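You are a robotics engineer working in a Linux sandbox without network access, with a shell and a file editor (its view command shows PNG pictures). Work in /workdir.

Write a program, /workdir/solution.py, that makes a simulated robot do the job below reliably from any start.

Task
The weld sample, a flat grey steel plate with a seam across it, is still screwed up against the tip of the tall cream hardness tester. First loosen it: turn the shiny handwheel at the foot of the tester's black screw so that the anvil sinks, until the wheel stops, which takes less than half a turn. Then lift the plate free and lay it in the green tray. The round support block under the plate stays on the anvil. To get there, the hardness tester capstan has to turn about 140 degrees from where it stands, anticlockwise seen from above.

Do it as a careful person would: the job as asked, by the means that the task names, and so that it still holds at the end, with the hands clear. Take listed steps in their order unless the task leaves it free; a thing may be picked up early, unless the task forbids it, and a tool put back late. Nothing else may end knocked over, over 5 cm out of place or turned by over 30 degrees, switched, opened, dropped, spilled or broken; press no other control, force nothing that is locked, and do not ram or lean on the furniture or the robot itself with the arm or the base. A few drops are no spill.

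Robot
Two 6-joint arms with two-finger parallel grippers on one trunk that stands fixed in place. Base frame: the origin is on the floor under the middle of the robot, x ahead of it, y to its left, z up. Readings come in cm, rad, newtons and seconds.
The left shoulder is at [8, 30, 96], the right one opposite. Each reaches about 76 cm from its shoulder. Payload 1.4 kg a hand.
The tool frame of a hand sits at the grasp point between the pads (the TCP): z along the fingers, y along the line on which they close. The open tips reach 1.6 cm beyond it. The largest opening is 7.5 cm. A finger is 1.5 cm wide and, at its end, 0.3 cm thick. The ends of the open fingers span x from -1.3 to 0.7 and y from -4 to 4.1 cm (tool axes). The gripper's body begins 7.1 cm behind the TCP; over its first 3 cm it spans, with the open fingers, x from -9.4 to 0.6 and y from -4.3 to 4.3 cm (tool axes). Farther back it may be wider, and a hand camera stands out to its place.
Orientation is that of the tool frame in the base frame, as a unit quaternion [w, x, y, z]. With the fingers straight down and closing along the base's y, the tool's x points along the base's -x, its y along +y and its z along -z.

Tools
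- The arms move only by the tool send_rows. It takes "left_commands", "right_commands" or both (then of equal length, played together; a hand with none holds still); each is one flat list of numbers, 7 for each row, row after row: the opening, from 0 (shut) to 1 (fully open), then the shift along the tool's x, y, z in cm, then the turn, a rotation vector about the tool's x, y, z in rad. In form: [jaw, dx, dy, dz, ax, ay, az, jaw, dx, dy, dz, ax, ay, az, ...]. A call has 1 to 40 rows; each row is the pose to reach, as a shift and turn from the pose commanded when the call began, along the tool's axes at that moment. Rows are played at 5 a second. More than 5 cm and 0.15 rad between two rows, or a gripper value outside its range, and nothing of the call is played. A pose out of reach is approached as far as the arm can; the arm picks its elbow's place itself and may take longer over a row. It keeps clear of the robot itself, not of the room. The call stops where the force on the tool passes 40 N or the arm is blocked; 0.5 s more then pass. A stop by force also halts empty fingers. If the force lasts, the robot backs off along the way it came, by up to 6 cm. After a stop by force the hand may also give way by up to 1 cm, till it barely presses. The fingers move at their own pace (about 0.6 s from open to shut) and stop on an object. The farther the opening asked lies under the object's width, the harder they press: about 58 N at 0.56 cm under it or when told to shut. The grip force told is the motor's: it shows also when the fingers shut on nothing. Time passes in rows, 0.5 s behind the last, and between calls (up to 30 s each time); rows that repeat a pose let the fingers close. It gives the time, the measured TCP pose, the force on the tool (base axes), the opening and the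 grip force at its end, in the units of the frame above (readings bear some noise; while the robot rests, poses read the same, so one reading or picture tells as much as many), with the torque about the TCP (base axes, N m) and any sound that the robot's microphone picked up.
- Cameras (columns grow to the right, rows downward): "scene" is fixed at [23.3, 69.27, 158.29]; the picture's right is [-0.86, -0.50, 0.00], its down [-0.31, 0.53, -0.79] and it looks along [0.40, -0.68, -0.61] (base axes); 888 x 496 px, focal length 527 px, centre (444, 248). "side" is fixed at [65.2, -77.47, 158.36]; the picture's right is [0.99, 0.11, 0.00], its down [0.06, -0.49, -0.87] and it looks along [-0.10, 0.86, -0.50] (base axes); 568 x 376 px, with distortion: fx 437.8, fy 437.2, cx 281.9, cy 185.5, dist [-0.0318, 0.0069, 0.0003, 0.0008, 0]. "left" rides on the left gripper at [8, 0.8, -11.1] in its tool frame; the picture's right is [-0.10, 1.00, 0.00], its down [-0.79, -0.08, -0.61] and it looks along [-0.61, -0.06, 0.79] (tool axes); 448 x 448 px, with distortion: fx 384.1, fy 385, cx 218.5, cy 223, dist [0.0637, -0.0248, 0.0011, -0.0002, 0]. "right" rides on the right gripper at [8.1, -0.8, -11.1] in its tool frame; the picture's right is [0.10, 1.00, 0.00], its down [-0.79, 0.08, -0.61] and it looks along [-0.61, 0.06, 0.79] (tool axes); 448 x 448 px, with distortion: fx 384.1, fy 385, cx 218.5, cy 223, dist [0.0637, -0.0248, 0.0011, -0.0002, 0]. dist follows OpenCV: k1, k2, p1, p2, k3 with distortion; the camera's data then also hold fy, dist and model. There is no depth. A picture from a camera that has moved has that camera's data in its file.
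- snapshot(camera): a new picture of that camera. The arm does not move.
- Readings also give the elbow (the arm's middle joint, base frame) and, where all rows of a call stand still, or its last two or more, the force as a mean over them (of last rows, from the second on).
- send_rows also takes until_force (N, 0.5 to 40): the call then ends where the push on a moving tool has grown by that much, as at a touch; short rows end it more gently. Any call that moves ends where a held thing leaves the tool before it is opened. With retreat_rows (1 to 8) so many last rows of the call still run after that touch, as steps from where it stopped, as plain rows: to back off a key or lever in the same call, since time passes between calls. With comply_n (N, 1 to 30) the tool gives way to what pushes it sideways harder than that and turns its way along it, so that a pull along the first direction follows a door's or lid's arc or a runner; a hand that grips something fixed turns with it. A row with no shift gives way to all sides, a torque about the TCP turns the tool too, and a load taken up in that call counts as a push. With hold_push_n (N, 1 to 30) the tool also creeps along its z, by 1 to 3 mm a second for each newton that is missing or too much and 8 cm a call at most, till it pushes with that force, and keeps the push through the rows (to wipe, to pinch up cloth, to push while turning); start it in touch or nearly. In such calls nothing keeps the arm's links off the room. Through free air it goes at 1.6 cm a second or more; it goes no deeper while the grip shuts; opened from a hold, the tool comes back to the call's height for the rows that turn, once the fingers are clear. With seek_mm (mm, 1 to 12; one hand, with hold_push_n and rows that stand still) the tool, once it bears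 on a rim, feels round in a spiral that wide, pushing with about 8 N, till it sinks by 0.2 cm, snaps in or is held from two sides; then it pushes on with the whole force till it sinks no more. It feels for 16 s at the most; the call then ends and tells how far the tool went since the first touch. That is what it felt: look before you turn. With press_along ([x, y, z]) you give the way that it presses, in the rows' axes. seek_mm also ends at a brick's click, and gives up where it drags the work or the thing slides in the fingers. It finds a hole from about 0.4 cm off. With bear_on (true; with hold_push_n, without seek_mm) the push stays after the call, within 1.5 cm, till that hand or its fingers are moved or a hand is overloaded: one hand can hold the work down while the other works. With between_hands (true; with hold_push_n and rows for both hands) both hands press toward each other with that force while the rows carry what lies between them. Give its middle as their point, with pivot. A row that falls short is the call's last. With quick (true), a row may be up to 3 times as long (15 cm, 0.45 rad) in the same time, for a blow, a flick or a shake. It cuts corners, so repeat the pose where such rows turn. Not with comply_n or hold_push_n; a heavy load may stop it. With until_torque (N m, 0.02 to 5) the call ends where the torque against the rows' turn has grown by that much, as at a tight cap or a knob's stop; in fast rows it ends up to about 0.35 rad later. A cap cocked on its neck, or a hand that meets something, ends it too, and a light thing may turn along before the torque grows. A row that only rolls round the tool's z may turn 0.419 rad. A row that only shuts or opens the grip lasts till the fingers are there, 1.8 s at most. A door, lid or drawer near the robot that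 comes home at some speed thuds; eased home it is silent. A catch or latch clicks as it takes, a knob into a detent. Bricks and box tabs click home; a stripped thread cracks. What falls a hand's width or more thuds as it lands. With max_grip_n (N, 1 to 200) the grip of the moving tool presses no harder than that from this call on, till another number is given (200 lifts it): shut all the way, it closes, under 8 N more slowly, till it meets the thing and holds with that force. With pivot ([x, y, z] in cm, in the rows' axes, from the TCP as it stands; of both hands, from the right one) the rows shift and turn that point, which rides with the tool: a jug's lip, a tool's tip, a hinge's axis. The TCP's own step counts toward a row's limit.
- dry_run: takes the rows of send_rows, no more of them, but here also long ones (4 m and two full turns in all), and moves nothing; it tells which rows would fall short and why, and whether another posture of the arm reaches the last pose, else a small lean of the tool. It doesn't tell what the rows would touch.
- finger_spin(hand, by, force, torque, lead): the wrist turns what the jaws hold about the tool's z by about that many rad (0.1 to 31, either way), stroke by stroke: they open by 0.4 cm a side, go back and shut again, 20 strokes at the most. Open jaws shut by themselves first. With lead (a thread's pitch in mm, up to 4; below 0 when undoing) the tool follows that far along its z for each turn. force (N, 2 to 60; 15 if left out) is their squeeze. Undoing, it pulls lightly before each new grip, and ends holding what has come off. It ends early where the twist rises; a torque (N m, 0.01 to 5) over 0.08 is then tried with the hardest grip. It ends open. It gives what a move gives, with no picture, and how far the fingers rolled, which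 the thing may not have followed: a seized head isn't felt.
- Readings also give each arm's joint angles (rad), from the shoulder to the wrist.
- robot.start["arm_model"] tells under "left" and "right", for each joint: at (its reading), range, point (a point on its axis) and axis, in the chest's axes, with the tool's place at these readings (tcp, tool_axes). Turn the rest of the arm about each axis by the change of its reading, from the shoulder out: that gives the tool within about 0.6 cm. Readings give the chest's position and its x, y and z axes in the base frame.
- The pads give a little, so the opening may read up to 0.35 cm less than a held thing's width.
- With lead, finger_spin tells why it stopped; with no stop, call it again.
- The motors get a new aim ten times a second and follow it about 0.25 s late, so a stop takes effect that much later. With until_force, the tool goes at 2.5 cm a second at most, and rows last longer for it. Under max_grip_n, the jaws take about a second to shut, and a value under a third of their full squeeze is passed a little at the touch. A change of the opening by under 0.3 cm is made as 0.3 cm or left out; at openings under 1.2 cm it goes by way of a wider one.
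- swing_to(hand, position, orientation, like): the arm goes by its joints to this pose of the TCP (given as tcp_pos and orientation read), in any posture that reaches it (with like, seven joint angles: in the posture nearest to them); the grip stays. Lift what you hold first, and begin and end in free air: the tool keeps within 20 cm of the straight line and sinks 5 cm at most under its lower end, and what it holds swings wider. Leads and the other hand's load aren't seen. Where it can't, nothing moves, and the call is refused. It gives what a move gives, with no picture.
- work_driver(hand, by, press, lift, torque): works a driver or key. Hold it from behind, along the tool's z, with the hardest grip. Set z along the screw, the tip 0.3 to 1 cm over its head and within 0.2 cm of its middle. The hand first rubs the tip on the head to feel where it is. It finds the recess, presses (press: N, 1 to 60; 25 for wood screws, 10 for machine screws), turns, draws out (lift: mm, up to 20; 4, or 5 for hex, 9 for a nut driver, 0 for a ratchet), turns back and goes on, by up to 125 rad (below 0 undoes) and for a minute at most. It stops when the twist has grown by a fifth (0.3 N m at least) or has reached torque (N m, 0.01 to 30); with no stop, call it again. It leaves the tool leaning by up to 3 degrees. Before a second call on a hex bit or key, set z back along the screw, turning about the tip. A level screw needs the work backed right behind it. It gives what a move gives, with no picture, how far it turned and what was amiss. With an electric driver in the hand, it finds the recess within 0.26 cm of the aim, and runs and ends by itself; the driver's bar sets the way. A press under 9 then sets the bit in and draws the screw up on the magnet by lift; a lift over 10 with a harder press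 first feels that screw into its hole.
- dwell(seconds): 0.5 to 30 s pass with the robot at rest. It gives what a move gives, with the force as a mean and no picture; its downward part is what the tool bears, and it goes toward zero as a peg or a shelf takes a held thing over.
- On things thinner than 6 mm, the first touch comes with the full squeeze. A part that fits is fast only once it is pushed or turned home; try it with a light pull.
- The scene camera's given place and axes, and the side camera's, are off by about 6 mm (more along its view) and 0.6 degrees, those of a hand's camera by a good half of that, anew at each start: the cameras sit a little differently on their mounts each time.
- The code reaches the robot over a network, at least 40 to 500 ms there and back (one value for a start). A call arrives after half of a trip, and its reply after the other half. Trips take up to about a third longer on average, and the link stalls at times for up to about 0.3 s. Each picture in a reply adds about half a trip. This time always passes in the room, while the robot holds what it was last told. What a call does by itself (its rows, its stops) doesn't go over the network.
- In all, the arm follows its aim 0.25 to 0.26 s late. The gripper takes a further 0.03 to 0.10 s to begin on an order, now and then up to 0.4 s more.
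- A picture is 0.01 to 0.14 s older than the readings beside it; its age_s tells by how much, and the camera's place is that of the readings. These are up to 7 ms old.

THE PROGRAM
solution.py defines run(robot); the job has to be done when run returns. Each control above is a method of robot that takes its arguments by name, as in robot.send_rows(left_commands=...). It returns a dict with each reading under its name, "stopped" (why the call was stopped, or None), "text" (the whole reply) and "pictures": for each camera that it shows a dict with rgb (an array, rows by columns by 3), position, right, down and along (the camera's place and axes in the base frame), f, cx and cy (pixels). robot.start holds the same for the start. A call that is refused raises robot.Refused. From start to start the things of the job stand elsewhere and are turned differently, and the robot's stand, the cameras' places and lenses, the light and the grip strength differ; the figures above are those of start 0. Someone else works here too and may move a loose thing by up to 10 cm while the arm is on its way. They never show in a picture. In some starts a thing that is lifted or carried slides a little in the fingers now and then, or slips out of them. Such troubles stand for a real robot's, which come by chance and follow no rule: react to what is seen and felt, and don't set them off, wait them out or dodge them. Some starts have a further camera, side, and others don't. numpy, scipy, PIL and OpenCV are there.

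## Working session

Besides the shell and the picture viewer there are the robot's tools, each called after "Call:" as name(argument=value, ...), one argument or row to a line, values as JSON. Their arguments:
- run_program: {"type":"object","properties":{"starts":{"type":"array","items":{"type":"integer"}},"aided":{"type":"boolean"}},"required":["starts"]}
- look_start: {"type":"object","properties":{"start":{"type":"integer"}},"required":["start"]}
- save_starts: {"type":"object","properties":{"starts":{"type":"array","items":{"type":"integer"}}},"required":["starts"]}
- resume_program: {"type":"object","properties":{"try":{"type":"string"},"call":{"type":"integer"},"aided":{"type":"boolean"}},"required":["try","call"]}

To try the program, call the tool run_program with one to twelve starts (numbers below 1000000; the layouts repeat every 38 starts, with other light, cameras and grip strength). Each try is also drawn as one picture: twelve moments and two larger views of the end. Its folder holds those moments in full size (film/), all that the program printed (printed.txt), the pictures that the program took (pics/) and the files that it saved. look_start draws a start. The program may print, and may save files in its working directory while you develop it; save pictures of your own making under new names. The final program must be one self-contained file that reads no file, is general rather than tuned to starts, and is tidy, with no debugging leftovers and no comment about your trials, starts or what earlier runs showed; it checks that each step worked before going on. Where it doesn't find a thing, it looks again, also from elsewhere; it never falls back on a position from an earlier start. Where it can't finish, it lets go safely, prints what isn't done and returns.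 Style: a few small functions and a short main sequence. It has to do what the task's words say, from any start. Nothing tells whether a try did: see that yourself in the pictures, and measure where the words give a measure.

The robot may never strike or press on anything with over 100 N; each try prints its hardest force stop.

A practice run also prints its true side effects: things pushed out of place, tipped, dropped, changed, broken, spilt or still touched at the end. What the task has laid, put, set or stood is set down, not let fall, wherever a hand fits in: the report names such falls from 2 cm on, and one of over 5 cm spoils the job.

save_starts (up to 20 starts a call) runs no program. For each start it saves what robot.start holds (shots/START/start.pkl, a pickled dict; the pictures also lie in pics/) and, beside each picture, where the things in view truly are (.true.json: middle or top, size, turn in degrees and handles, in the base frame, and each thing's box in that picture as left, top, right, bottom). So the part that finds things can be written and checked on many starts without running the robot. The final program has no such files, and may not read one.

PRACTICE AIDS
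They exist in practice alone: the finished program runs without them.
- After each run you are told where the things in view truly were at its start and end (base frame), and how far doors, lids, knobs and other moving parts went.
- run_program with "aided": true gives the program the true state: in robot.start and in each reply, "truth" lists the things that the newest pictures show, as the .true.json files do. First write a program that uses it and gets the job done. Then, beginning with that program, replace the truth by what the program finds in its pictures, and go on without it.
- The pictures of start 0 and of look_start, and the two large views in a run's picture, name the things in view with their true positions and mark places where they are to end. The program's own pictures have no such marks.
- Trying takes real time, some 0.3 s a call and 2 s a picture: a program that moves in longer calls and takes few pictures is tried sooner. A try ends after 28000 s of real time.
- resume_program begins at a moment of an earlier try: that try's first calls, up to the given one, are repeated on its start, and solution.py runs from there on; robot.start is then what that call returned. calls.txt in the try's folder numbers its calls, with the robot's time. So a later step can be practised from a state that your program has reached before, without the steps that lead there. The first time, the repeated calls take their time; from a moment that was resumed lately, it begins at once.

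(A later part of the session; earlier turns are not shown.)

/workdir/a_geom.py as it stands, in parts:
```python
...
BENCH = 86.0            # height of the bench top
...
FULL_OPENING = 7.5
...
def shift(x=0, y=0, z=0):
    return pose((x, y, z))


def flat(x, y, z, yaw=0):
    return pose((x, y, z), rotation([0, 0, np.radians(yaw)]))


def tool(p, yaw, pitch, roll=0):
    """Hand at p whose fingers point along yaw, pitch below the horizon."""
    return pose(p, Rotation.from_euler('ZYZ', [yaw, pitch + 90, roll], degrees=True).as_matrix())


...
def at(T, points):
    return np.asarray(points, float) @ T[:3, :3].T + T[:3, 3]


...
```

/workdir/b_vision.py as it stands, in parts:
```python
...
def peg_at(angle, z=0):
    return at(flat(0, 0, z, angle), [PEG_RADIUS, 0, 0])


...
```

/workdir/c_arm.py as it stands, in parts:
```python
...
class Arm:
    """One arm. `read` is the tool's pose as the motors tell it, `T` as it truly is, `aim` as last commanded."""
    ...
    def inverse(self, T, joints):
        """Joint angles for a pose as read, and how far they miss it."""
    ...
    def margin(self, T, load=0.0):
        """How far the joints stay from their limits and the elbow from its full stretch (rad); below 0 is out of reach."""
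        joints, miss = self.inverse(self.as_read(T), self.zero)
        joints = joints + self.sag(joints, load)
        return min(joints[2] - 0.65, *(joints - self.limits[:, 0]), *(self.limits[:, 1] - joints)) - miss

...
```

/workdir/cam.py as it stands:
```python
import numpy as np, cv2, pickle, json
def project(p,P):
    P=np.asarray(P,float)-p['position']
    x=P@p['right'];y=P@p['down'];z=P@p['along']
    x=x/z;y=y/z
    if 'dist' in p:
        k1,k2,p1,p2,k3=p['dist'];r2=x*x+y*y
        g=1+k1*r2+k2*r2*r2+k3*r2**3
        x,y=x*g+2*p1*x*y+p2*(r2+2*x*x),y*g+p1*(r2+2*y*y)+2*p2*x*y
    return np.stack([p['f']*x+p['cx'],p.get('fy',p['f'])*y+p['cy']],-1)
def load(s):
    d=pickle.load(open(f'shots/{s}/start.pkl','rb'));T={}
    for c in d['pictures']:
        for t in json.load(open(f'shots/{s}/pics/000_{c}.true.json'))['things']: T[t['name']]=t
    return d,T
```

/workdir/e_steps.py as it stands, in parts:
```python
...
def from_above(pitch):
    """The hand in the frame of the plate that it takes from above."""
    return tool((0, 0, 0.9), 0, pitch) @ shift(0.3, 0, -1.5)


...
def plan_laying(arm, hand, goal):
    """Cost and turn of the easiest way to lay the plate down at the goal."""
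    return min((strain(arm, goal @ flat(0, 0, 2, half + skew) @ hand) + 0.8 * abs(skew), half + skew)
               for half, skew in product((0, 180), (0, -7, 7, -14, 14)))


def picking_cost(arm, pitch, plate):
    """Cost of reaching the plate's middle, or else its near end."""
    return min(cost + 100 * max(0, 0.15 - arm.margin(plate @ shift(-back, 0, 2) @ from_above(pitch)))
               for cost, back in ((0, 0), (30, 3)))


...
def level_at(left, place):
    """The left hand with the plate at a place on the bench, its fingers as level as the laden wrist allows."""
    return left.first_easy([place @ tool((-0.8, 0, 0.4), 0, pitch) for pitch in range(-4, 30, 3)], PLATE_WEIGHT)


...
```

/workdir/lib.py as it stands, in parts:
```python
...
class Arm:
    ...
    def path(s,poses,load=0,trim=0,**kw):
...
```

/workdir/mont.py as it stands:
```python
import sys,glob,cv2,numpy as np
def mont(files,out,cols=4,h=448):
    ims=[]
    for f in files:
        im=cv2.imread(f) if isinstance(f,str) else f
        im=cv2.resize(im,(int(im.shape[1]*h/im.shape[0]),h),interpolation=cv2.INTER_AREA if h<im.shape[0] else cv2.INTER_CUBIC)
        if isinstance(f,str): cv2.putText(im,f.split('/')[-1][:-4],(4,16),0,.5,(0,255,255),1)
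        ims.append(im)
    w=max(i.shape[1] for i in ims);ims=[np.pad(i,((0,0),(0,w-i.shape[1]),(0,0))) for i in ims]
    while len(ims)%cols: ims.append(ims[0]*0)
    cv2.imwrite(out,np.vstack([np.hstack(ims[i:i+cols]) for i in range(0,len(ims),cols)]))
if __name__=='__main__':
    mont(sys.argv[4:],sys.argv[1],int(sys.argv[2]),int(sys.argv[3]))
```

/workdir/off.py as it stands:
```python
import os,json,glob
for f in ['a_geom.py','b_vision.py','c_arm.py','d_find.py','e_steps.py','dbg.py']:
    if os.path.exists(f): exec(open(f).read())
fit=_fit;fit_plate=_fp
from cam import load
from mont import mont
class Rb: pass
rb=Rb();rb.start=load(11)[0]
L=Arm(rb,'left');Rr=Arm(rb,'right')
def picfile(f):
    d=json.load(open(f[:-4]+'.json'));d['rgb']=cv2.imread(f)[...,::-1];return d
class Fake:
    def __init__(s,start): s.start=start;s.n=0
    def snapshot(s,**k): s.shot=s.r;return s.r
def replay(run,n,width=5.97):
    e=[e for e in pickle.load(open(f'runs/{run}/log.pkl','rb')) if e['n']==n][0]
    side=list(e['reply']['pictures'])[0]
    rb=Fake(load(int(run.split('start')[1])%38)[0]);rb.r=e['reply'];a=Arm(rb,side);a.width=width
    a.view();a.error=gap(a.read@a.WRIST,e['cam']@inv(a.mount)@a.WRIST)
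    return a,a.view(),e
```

View /workdir/runs/039_start22/film.png

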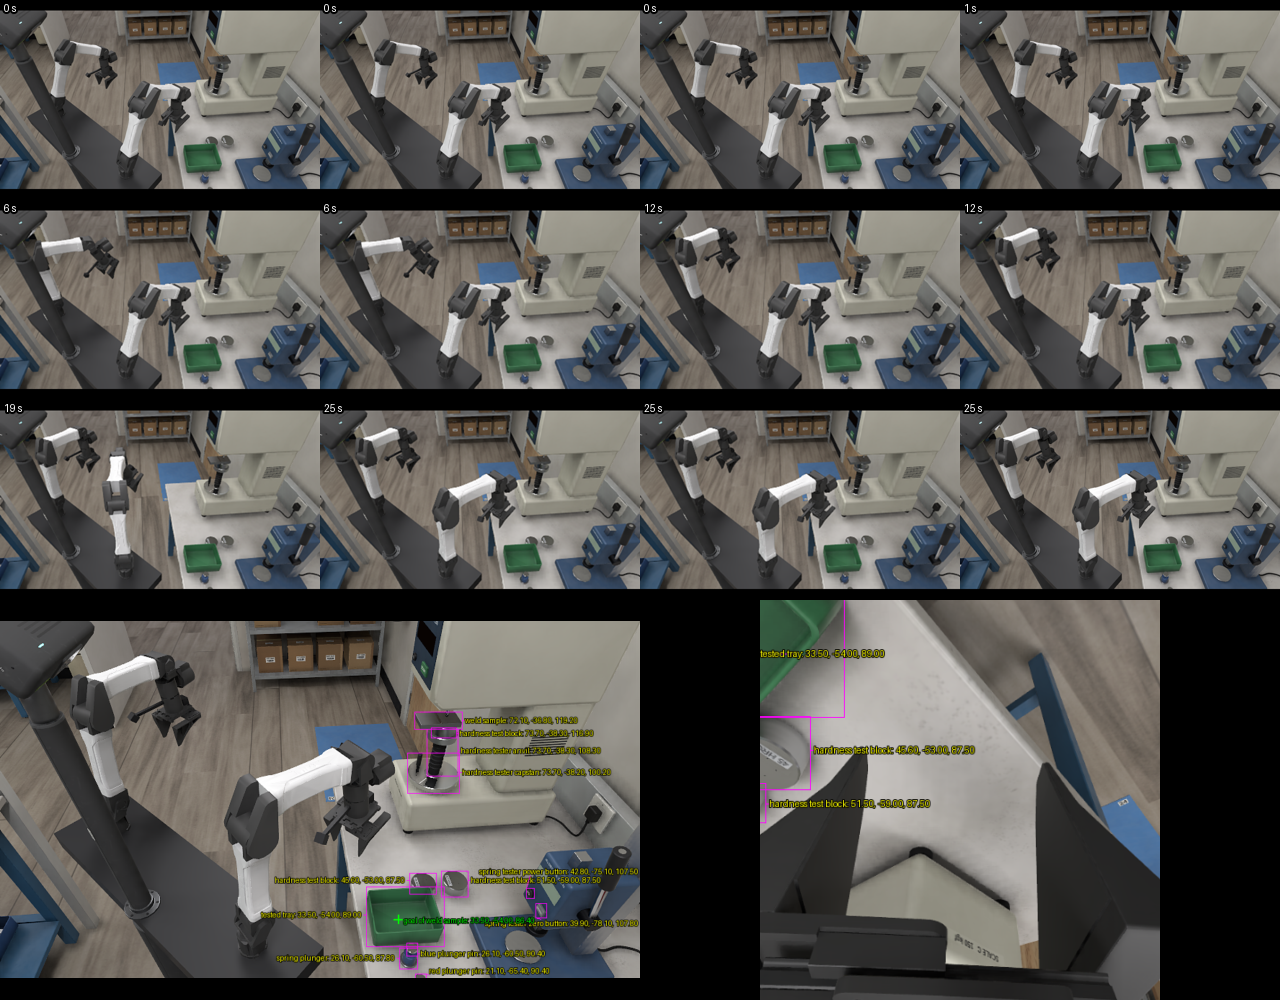

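```bash
cd /workdir && cat > t43.py <<'EOF'
exec(open('off.py').read())
np.set_printoptions(precision=2,suppress=True,linewidth=200)
rb.start=load(22)[0];A=Arm(rb,'right')
print(A.limits.T,A.zero);print(A.points)
tester=flat(73.7,-38.3,0,-45)
print('shoulder',at(inv(tester),A.shoulder))
def info(T,load=0):
    j,m=A.inverse(T,A.zero);return '%.2f'%A.margin(T,load)
print('sweep start/end')
for yaw in range(-25,41,5):
    pad=lambda side,p=0: tester @ flat(0, 0, 0, yaw) @ tool((-5.1, side, 103.2), 0, p, -35) @ shift(-0.6, -FULL_OPENING / 2)
    print(yaw,info(pad(peg_at(130-yaw)[1]+2.6)),info(pad(-7.5)),'| grip peg pitch 0,10,20,30',[info(tester@tool(peg_at(130,103.6),yaw,p)@shift(z=-0.5)) for p in (0,10,20,30)],
      '| push',[info(tester @ tool(peg_at(a, 103.6), yaw, 2, -35) @ shift(0.3, 0, -2.4+d)) for a,d in ((200,-9),(200,0),(270,2.4))])
print('anvil')
for x,p in zip((-1.5, -2, -2.5, -3, -3, -3.5, -3.5, -4, -4.5), (-12, -12, -12, -12, -17, -17, -22, -22, -22)):
    G=tester @ tool((x, 0, 119.2), 0, p) @ shift(z=-1.5);print(x,p,info(G),A.inverse(G,A.zero)[0],info(shift(z=0)@tester@tool((-16,0,119),0,p)))
print('views')
for yaw in range(-35,70,10):
    print(yaw,[info(tester @ flat(0, 0, 0, yaw) @ tool((-24, 0, 113 - k), 0, 37 - 2.4 * k)) for k in range(0,7,2)])
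print('level set-down: least pitch')
for y in range(-26,15,4):
    o=[]
    for yaw in (-15,0,15,30,45):
        place=tester@flat(5.2-28.2,y,BENCH,yaw);h=level_at(A,place);o.append('%3.0f(%.2f)'%(np.degrees(np.arcsin(-h[2,2])),A.margin(h,8.1)))
    print(y,*o,'pick',[round(picking_cost(A,p,tester@flat(-23,y,BENCH,15))) for p in (60,45)])
tray=flat(33.5,-54,BENCH,-46)
print('lay',[plan_laying(A,from_above(p),tray) for p in (75,70,60,45)],[info(tray@shift(z=2)@from_above(p)) for p in (75,70,60,45)],info(tray@tool((-8.5,0,12.2),0,45),8),A.inverse(tray@tool((-8.5,0,12.2),0,45),A.zero))
EOF
python3 t43.py; python3 - <<'EOF'
import cv2,numpy as np
a=cv2.imread('/workdir/shots/22/pics/000_scene.png');b=cv2.imread('/workdir/shots/22/pics/000_side.png')
c=cv2.imread('/workdir/shots/60/pics/000_scene.png')
import os
d=cv2.imread('/workdir/shots/60/pics/000_side.png') if os.path.exists('/workdir/shots/60/pics/000_side.png') else b*0
h=lambda i:cv2.resize(i,(int(i.shape[1]*420/i.shape[0]),420))
r1=np.hstack([h(a),h(b)]);r2=np.hstack([h(c),h(d)]);w=min(r1.shape[1],r2.shape[1])
cv2.imwrite('/workdir/m.png',np.vstack([r1[:,:w],r2[:,:w]]))
EOF
```

```text
[[-2.58 -1.54  0.03 -1.54  0.03 -2.06]
 [ 3.02  2.06  3.05  1.54  3.11  2.06]] [-0.    0.47  1.63  1.05  1.58 -0.  ]
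[[  6.   -30.    -4.09]
 [  8.   -30.     0.  ]
 [ 19.86 -30.04  23.58]
 [ 44.07 -30.13  16.5 ]
 [ 48.   -30.14   9.09]
 [ 44.04 -30.15   5.57]]
shoulder [-52.33 -40.59  96.01]
sweep start/end
-25 -6.38 0.12 | grip peg pitch 0,10,20,30 ['-4.71', '-7.04', '-8.17', '-10.44'] | push ['-1.61', '-0.80', '-1.17']
-20 -5.05 0.24 | grip peg pitch 0,10,20,30 ['-3.57', '-5.69', '-6.09', '-9.28'] | push ['-0.03', '0.01', '-0.16']
-15 -4.44 0.35 | grip peg pitch 0,10,20,30 ['-1.27', '-4.35', '-5.36', '-8.09'] | push ['0.12', '0.26', '0.12']
-10 -3.05 0.47 | grip peg pitch 0,10,20,30 ['-0.25', '-3.07', '-4.48', '-6.99'] | push ['0.21', '0.38', '0.29']
-5 -0.99 0.59 | grip peg pitch 0,10,20,30 ['0.07', '-1.04', '-3.27', '-5.98'] | push ['0.32', '0.48', '0.42']
0 -0.02 0.72 | grip peg pitch 0,10,20,30 ['0.23', '-0.17', '-2.68', '-5.06'] | push ['0.42', '0.56', '0.53']
5 0.22 0.84 | grip peg pitch 0,10,20,30 ['0.36', '0.07', '-2.24', '-4.23'] | push ['0.51', '0.67', '0.62']
10 0.40 0.90 | grip peg pitch 0,10,20,30 ['0.46', '0.22', '-0.75', '-3.49'] | push ['0.63', '0.77', '0.70']
15 0.52 0.88 | grip peg pitch 0,10,20,30 ['0.54', '0.33', '-0.18', '-2.85'] | push ['0.76', '0.89', '0.75']
20 0.64 0.88 | grip peg pitch 0,10,20,30 ['0.60', '0.40', '-0.00', '-2.31'] | push ['0.80', '0.91', '0.80']
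25 0.75 0.89 | grip peg pitch 0,10,20,30 ['0.65', '0.46', '0.10', '-1.89'] | push ['0.77', '0.89', '0.84']
30 0.84 0.89 | grip peg pitch 0,10,20,30 ['0.69', '0.50', '0.17', '-1.57'] | push ['0.76', '0.87', '0.88']
35 0.91 0.91 | grip peg pitch 0,10,20,30 ['0.71', '0.53', '0.21', '-1.96'] | push ['0.75', '0.85', '0.90']
40 0.92 0.92 | grip peg pitch 0,10,20,30 ['0.72', '0.55', '0.23', '-1.76'] | push ['0.74', '0.85', '0.91']
anvil
-1.5 -12 0.15 [ 0.11  0.85  0.8  -0.41  2.44 -0.25] 0.45
-2 -12 0.18 [ 0.12  0.83  0.84 -0.43  2.45 -0.26] 0.45
-2.5 -12 0.22 [ 0.13  0.81  0.88 -0.45  2.45 -0.26] 0.45
-3 -12 0.26 [ 0.13  0.79  0.91 -0.47  2.46 -0.27] 0.45
-3 -17 0.33 [ 0.13  0.81  0.99 -0.69  2.43 -0.37] 0.50
-3.5 -17 0.36 [ 0.14  0.79  1.02 -0.7   2.44 -0.37] 0.50
-3.5 -22 0.40 [ 0.14  0.82  1.05 -0.89  2.4  -0.46] 0.31
-4 -22 0.43 [ 0.15  0.81  1.08 -0.91  2.41 -0.47] 0.31
-4.5 -22 0.45 [ 0.15  0.79  1.1  -0.93  2.42 -0.47] 0.31
views
-35 ['-17.53', '-16.86', '-16.27', '-15.75']
-25 ['-13.34', '-12.43', '-11.56', '-10.73']
-15 ['-9.12', '-7.88', '-6.69', '-5.71']
-5 ['-5.05', '-3.55', '-1.29', '-0.01']
5 ['-0.78', '0.19', '0.49', '0.57']
15 ['0.36', '0.65', '0.85', '0.80']
25 ['0.62', '0.88', '1.09', '1.09']
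35 ['0.72', '0.97', '1.18', '1.04']
45 ['0.71', '0.95', '1.16', '1.06']
55 ['0.55', '0.81', '1.00', '0.96']
65 ['0.18', '0.51', '0.76', '0.69']
level set-down: least pitch
-26   8(0.23)  14(0.20)  17(0.13)  17(0.09)  17(0.15) pick [0, 0]
-22   5(0.19)  11(0.16)  17(0.23)  17(0.13)  17(0.17) pick [0, 0]
-18   2(0.07)   8(0.13)  14(0.18)  17(0.18)  17(0.18) pick [0, 0]
-14   2(0.08)   5(0.08)  11(0.14)  14(0.12)  14(0.07) pick [0, 0]
-10  11(0.09)   5(0.23)   8(0.10)  11(0.07)  14(0.14) pick [0, 0]
-6  14(0.12)   2(0.15)   5(0.07)  11(0.17)  11(0.09) pick [0, 0]
-2  14(0.10)   2(0.27)   5(0.20)   8(0.15)  11(0.17) pick [0, 0]
2  14(0.09)  -1(0.17)   2(0.17)   5(0.13)   8(0.15) pick [0, 0]
6   2(-0.32)  -4(0.08)  -1(0.15)   2(0.15)   5(0.14) pick [31, 0]
10   2(-1.18)  -4(0.22)  -4(0.17)  -1(0.16)   2(0.16) pick [254, 8]
14  -1(-2.19)  -4(0.17)  -4(0.32)  -4(0.19)  -4(0.10) pick [526, 125]
lay [(np.float64(0.0), 0), (np.float64(0.0), 0), (np.float64(0.0), 0), (np.float64(0.0), 0)] ['0.73', '0.86', '0.94', '0.63'] 0.73 (array([-0.64, -0.51,  2.35,  0.52,  1.68,  0.11]), np.float64(0.00839705044208797))
```

```bash
cd /workdir && ls && wc -l a_geom.py b_vision.py c_arm.py d_find.py e_steps.py solution.py && cat a_geom.py && cat build.sh
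```

```text
a_geom.py
b_vision.py
b_vision_v1.py
brief.sh
build.sh
c_arm.py
cam.py
d_find.py
d_find_v2.py
d_find_v3.py
dbg.py
ds.py
e1.py
e2.py
e3.py
e4.py
e5.py
e6.py
e7.py
e_steps.py
e_steps_v1.py
e_steps_v2.py
e_steps_v3.py
e_steps_v4.py
e_steps_v5.py
exp_open.py
final_v1.py
final_v2.py
fit1.pkl
fit2.pkl
fit3.pkl
kin.py
lib.py
lib2.py
m.png
mk.sh
model.txt
mont.py
nofixed.py
noside.py
o1.txt
o2.txt
off.py
pics
ref.pkl
runs
shallow.py
shots
show.sh
solution.py
start0
summ.py
t1.py
t10.py
t11.py
t12.py
t13.py
t14.py
t15.py
t16.py
t17.py
t18.py
t19.py
t2.py
t20.py
t21.py
t22.py
t23.py
t24.py
t25.py
t26.py
t27.py
t28.py
t29.py
t3.py
t30.py
t31.py
t32.py
t33.py
t34.py
t35.py
t36.py
t37.py
t38.py
t39.py
t4.py
t40.py
t41.py
t42.py
t43.py
t5.py
t6.py
t7.py
t8.py
t9.py
v
vis.py
x1.py
x2.py
x3.py
xr.py
   83 a_geom.py
  224 b_vision.py
  157 c_arm.py
  171 d_find.py
  372 e_steps.py
 1007 solution.py
 2014 total
"""Loosen the hardness tester's handwheel, take out the weld sample and lay it in the green tray.

The left hand turns the wheel by its peg and draws the plate out with level fingers, which alone reach that far.
Level fingers do not fit into the tray, so the plate is set down on the bench and taken again from above.
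The joints are soft and have play: before each touch the hand's camera measures where the hand truly is.
Lengths are in cm, poses are 4x4 matrices in the base frame; yaw, pitch, roll and peg angles are in degrees.
"""
from collections import namedtuple
from copy import copy
from itertools import chain, product

import cv2
import numpy as np
from numpy.linalg import inv, norm
from scipy.spatial.transform import Rotation

BENCH = 86.0            # height of the bench top
TURN = 140              # turn of the wheel down to its stop
SINK = 0.39             # the anvil sinks by this much over that turn
PEG_RADIUS = 5.5        # distance of the wheel's peg from the screw's axis
PLATE_WEIGHT = 8.1      # N
PLATE_WIDTH = 6.0
FULL_OPENING = 7.5


class Unfinished(Exception):
    """A step did not work and cannot be made up for."""


# ---------------------------------------------------------------- poses

def rotation(vector):
    return cv2.Rodrigues(np.asarray(vector, float))[0]


def rotvec(R):
    return Rotation.from_matrix(R).as_rotvec()


def pose(p=(0, 0, 0), R=np.eye(3)):
    T = np.eye(4)
    T[:3, :3], T[:3, 3] = R, p
    return T


def shift(x=0, y=0, z=0):
    return pose((x, y, z))


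def flat(x, y, z, yaw=0):
    return pose((x, y, z), rotation([0, 0, np.radians(yaw)]))


def tool(p, yaw, pitch, roll=0):
    """Hand at p whose fingers point along yaw, pitch below the horizon."""
    return pose(p, Rotation.from_euler('ZYZ', [yaw, pitch + 90, roll], degrees=True).as_matrix())


def heading(vector):
    return np.degrees(np.arctan2(vector[1], vector[0]))


def at(T, points):
    return np.asarray(points, float) @ T[:3, :3].T + T[:3, 3]


def gap(A, B):
    """Shift and rotation vector that lead from A to B."""
    return np.r_[B[:3, 3] - A[:3, 3], rotvec(B[:3, :3] @ A[:3, :3].T)]


def moved(T, step):
    return pose(T[:3, 3] + step[:3], rotation(step[3:]) @ T[:3, :3])


def turned_about(point, R):
    return pose(point - R @ point, R)


def line(A, B, step=2.5, turn=0.1):
    g = gap(A, B)
    n = int(max(norm(g[:3]) / step, norm(g[3:]) / turn)) + 1
    return [moved(A, g * k / n) for k in range(1, n + 1)]
#!/bin/bash
cat a_geom.py b_vision.py c_arm.py $(ls d_find.py e_steps.py 2>/dev/null) "$@" > solution.py
```

```bash
cd /workdir && cat b_vision.py
```

```text
# ---------------------------------------------------------------- shapes of the things

def segment(a, b):
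    """Points along a straight edge, each with the edge's direction."""
    a, b = np.array(a, float), np.array(b, float)
    n = max(2, int(norm(b - a) / 0.4))
    return np.c_[a + np.outer((np.arange(n) + 0.5) / n, b - a), np.tile((b - a) / norm(b - a), (n, 1))]


class Box:
    def __init__(self, low, high):
        self.low, self.high = np.array(low, float), np.array(high, float)
        self.corners = np.array(list(product(*zip(low, high))), float)
        self.all_edges = np.vstack([segment(a, b) for a, b in product(self.corners, self.corners)
                                    if (a < b).sum() == 1 and (a <= b).all()])

    def edges(self, eye):
        return self.all_edges

    def hides(self, points, eye):
        rays = points - eye + 1e-9
        a, b = (self.low + 0.03 - eye) / rays, (self.high - 0.03 - eye) / rays
        return np.maximum(np.minimum(a, b).max(1), 0) < np.minimum(np.maximum(a, b).min(1), 1)


class Cylinder:
    def __init__(self, radius, bottom, top, axis=(0, 0), rims=True):
        self.radius, self.bottom, self.top, self.axis, self.rims = radius, bottom, top, np.array(axis, float), rims

    def edges(self, eye):
        to_eye = eye[:2] - self.axis
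        a = np.radians(heading(to_eye)) + np.arccos(min(1, self.radius / norm(to_eye))) * np.array([-1, 1])
        found = [segment([*p, self.bottom], [*p, self.top]) for p in self.axis + self.radius * np.c_[np.cos(a), np.sin(a)]]
        a = np.linspace(0, 2 * np.pi, int(14 * self.radius), endpoint=False)
        ring = self.axis + self.radius * np.c_[np.cos(a), np.sin(a)]
        found += [np.c_[ring, z + 0 * a, -np.sin(a), np.cos(a), 0 * a] for z in (self.bottom, self.top) if self.rims]
        return np.vstack(found)

    def hides(self, points, eye):
        rays, e = points - eye + 1e-9, eye[:2] - self.axis
        A, B = (rays[:, :2] ** 2).sum(1), rays[:, :2] @ e
        root = np.sqrt(np.maximum(B * B - A * (e @ e - (self.radius - 0.03) ** 2), 0))
        a, b = (self.bottom + 0.03 - eye[2]) / rays[:, 2], (self.top - 0.03 - eye[2]) / rays[:, 2]
        enter, leave = np.maximum((-B - root) / A, np.minimum(a, b)), np.minimum((-B + root) / A, np.maximum(a, b))
        return np.maximum(enter, 0) < np.minimum(leave, 1)


class Shape:
    """Parts whose edges are looked for, and solids that hide those edges."""

    def __init__(self, parts, solids, middle):
        self.parts, self.solids, self.middle = parts, solids, middle

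    def outline(self, view, T):
        """Visible edge points of the shape at T: in its own frame, in the picture, and the edges' normals there."""
        eye = at(inv(T), view.T[:3, 3])
        edges = np.vstack([part.edges(eye) for part in self.parts])
        for solid in self.solids:
            edges = edges[~solid.hides(edges[:, :3], eye)]
        pixels = view.project(at(T, edges[:, :3]))
        along = view.project(at(T, edges[:, :3] + 0.01 * edges[:, 3:])) - pixels
        return edges[:, :3], pixels, along[:, ::-1] * [-1, 1] / (norm(along, axis=1, keepdims=True) + 1e-9)


def peg_at(angle, z=0):
    return at(flat(0, 0, z, angle), [PEG_RADIUS, 0, 0])


def peg_shape(angle, bottom=100.8):
    return Cylinder(0.65, bottom, 105.05, peg_at(angle)[:2])


def tester_shape(sink=0.0, angle=None):
    """Wheel, screw, anvil, block, plate and tip, about the screw's axis; heights count from the floor."""
    parts = [Cylinder(7.5, 99, 100.8), Cylinder(1.65, 101.8, 113.4 - sink, rims=False),
             Cylinder(4, 113.4 - sink, 115.4 - sink), Cylinder(3.2, 115.4 - sink, 118.4 - sink),
             Box((-7.7, -3, 118.4 - sink), (3.3, 3, 120 - sink)),
             Cylinder(0.53, 120.8, 123.5, rims=False), Cylinder(2, 123.5, 127.1)]
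    parts += [] if angle is None else [peg_shape(angle)]
    return Shape(parts, parts + [Box((-10.2, -10.5, BENCH), (30, 10.5, 98.4)), Box((-6, -8, 127.2), (30, 8, 160))], (0, 0, 112))


SLAB = Box((-5.5, -3, 0), (5.5, 3, 1.6))
PLATE = Shape([SLAB], [SLAB], (0, 0, 0.8))
TRAY = Shape([Box((-7.9, -5.9, 0.1), (7.9, 5.9, 5.9)), Box((-7.45, -5.45, 0.4), (7.45, 5.45, 5.9))],
             [Box((-7.9, -5.9, 0.1), (7.9, 5.9, 0.4)),
              Box((-7.9, -5.9, 0.1), (-7.45, 5.9, 5.9)), Box((7.45, -5.9, 0.1), (7.9, 5.9, 5.9)),
              Box((-7.9, -5.9, 0.1), (7.9, -5.45, 5.9)), Box((-7.9, 5.45, 0.1), (7.9, 5.9, 5.9))], (0, 0, 3))


# ---------------------------------------------------------------- pictures

class View:
    """A picture with its camera's pose T, which is only rough for a camera on a hand; `free` marks the pixels that count."""

    def __init__(self, picture, on_hand=False):
        self.rgb, self.on_hand = np.ascontiguousarray(picture['rgb']), on_hand
        self.height, self.width = self.rgb.shape[:2]
        self.T = camera_pose(picture)
        self.focal = np.array([picture['f'], picture.get('fy', picture['f'])])
        self.centre = np.array([picture['cx'], picture['cy']]) - 0.5
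        self.k1, self.k2 = picture.get('dist', (0, 0))[:2]
        smooth = cv2.GaussianBlur(np.sqrt(self.rgb.astype(np.float32)), (0, 0), 0.9)
        self.slopes = cv2.Sobel(smooth, -1, 1, 0) / 8, cv2.Sobel(smooth, -1, 0, 1) / 8
        self.free = np.ones((self.height, self.width), np.uint8)

    def project(self, points):
        local = (points - self.T[:3, 3]) @ self.T[:3, :3]
        n = local[..., :2] / np.maximum(local[..., 2:], 1e-3)
        r2 = np.minimum((n * n).sum(-1, keepdims=True), 2)
        return n * (1 + self.k1 * r2 + self.k2 * r2 * r2) * self.focal + self.centre

    def ray(self, pixel):
        return self.T[:3, :3] @ np.r_[(pixel - self.centre) / self.focal, 1]

    def on_level(self, pixel, z):
        ray = self.ray(pixel)
        return self.T[:3, 3] + ray * (z - self.T[2, 3]) / ray[2]

    def silhouette(self, points):
        mask = np.zeros_like(self.free)
        cv2.fillConvexPoly(mask, cv2.convexHull(np.clip(self.project(points), -3000, 3000).round().astype(np.int32)), 1)
        return mask

    def blank(self, points, margin=8):
        self.free[cv2.dilate(self.silhouette(points), np.ones((2 * margin + 1,) * 2, np.uint8)) > 0] = 0

    def only(self, mask):
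        view = copy(self)
        view.free = self.free * mask
        return view

    def sees(self, pixels):
        u, v = np.moveaxis(np.clip(pixels, 0, [self.width - 1, self.height - 1]).round().astype(int), -1, 0)
        return (u > 1) & (v > 1) & (u < self.width - 2) & (v < self.height - 2) & (self.free[v, u] > 0)

    def across(self, pixels, normals, offsets):
        """Strength of the edges that run the right way, at offsets along each pixel's normal."""
        spots = (pixels[:, None] + offsets[:, None] * normals[:, None]).astype(np.float32)
        gx, gy = (cv2.remap(slope, spots, None, cv2.INTER_LINEAR) for slope in self.slopes)
        nx, ny = normals[:, None, :1], normals[:, None, 1:]
        return np.maximum(norm(gx * nx + gy * ny, axis=-1) - norm(gy * nx - gx * ny, axis=-1), 0) * self.sees(spots)

    def edge_maps(self, reach):
        """For twelve directions, how much more of an edge each pixel is than its surroundings; padded for slide()."""
        gx, gy = self.slopes
        maps = []
        for a in np.arange(12) * np.pi / 12:
            c, s = np.cos(a), np.sin(a)
            edge = norm(c * gx + s * gy, axis=-1) - 2 * norm(c * gy - s * gx, axis=-1)
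            edge = np.clip(edge / 0.35, 0, 1).astype(np.float32) * self.free
            edge = cv2.GaussianBlur(cv2.dilate(edge, np.ones((3, 3), np.uint8)), (0, 0), 1.5)
            maps.append(np.pad(edge - cv2.blur(edge, (25, 25)), 2 * reach))
        return maps


def camera_pose(picture):
    axes = np.c_[picture['right'], picture['down'], picture['along']]
    return pose(picture['position'], Rotation.from_matrix(axes).as_matrix())


def slide(maps, pixels, normals, reach):
    """Best score of an outline moved by up to `reach` pixels each way, and that move."""
    size = 2 * reach + 1
    scores = np.zeros((size, size), np.float32)
    directions = np.round(np.arctan2(normals[:, 1], normals[:, 0]) / np.pi * 12).astype(int) % 12
    for (u, v), k in zip(pixels.round().astype(int) + reach, directions):
        if 0 <= u <= maps[k].shape[1] - size and 0 <= v <= maps[k].shape[0] - size:
            scores += maps[k][v:v + size, u:u + size]
    return scores.max(), np.array(np.unravel_index(scores.argmax(), scores.shape))[::-1] - reach


def nearest_edges(view, pixels, normals, reach):
    """How far along its normal each pixel has to go to the likeliest edge, and how far that edge is to be trusted."""
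    offsets = np.arange(-reach, reach + 0.1, 0.5)
    edge = view.across(pixels, normals, offsets)
    before, here, after = edge[:, :-2], edge[:, 1:-1], edge[:, 2:]
    peaks = here * ((here >= after) & (here > before))
    best = np.arange(len(pixels)), (np.minimum(peaks, 0.6) * np.exp(-(offsets[1:-1] / reach) ** 2)).argmax(1)
    bend = np.minimum(before - 2 * here + after, -1e-6)
    miss = offsets[1:-1][best[1]] + np.clip(0.25 * (before - after) / bend, -0.5, 0.5)[best]
    return miss, np.clip(peaks[best] / 0.25, 0, 1) ** 2


def refine(view, shape, T, prior, spread):
    """Pull the shape's outline onto the picture's edges. Returns the pose, the points that match, and their share."""
    def nudged(step):
        return moved(T @ middle, step) @ inv(middle)

    stiffness, middle = np.diag(1 / np.square(spread)), shift(*shape.middle)
    for reach in 10, 8, 6, 4, 3, 3, 2, 2:
        points, pixels, normals = shape.outline(view, T)
        seen = view.sees(pixels)
        points, pixels, normals = points[seen], pixels[seen], normals[seen]
        if len(points) < 15:
            return T, 0, 0
        miss, trust = nearest_edges(view, pixels, normals, reach)
        J = np.stack([((view.project(at(nudged(d), points)) - pixels) * normals).sum(1) / 1e-4 for d in np.eye(6) * 1e-4], 1)
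        step, pull = np.zeros(6), stiffness @ gap(T @ middle, prior @ middle)
        for _ in range(4):
            w = 0.3 * trust / (1 + ((miss - J @ step) / (0.25 * reach)) ** 2) ** 2
            step = np.linalg.solve(J.T @ (J * w[:, None]) + stiffness, J.T @ (w * miss) + pull)
        T = nudged(step)
    matched = (trust * (np.abs(miss - J @ step) < 1)).sum()
    return T, matched, matched / len(points)


def fit(view, shape, guesses, reach=80):
    """Pose of a shape in a hand camera's picture, which may be some cm and degrees off. Returns it and the matched share."""
    maps, eye, trials = view.edge_maps(reach), view.T[:3, 3], []
    for guess, spin, scale in product(guesses, (-0.1, -0.05, 0, 0.05, 0.1), (0.9, 0.95, 1, 1.05, 1.1)):
        sight = at(guess, shape.middle) - eye
        T = pose(sight * (scale - 1)) @ turned_about(eye, rotation(spin * sight / norm(sight))) @ guess
        _, pixels, normals = shape.outline(view, T)
        score, move = slide(maps, pixels, normals, reach)
        if score > 0 and view.sees(pixels + move).any():
            spot = pixels[view.sees(pixels + move)].mean(0)
            a, b = view.ray(spot), view.ray(spot + move)
            trials.append((score, turned_about(eye, rotation(np.cross(a, b) / norm(a) / norm(b))) @ T, guess))
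    trials = [(guesses[0], guesses[0])] + [trial[1:] for trial in sorted(trials, key=lambda trial: -trial[0])[:4]]
    T, _, share = max((refine(view, shape, T, guess, [3, 3, 3, 0.06, 0.06, 0.08]) for T, guess in trials), key=lambda r: r[1])
    return T, share
```

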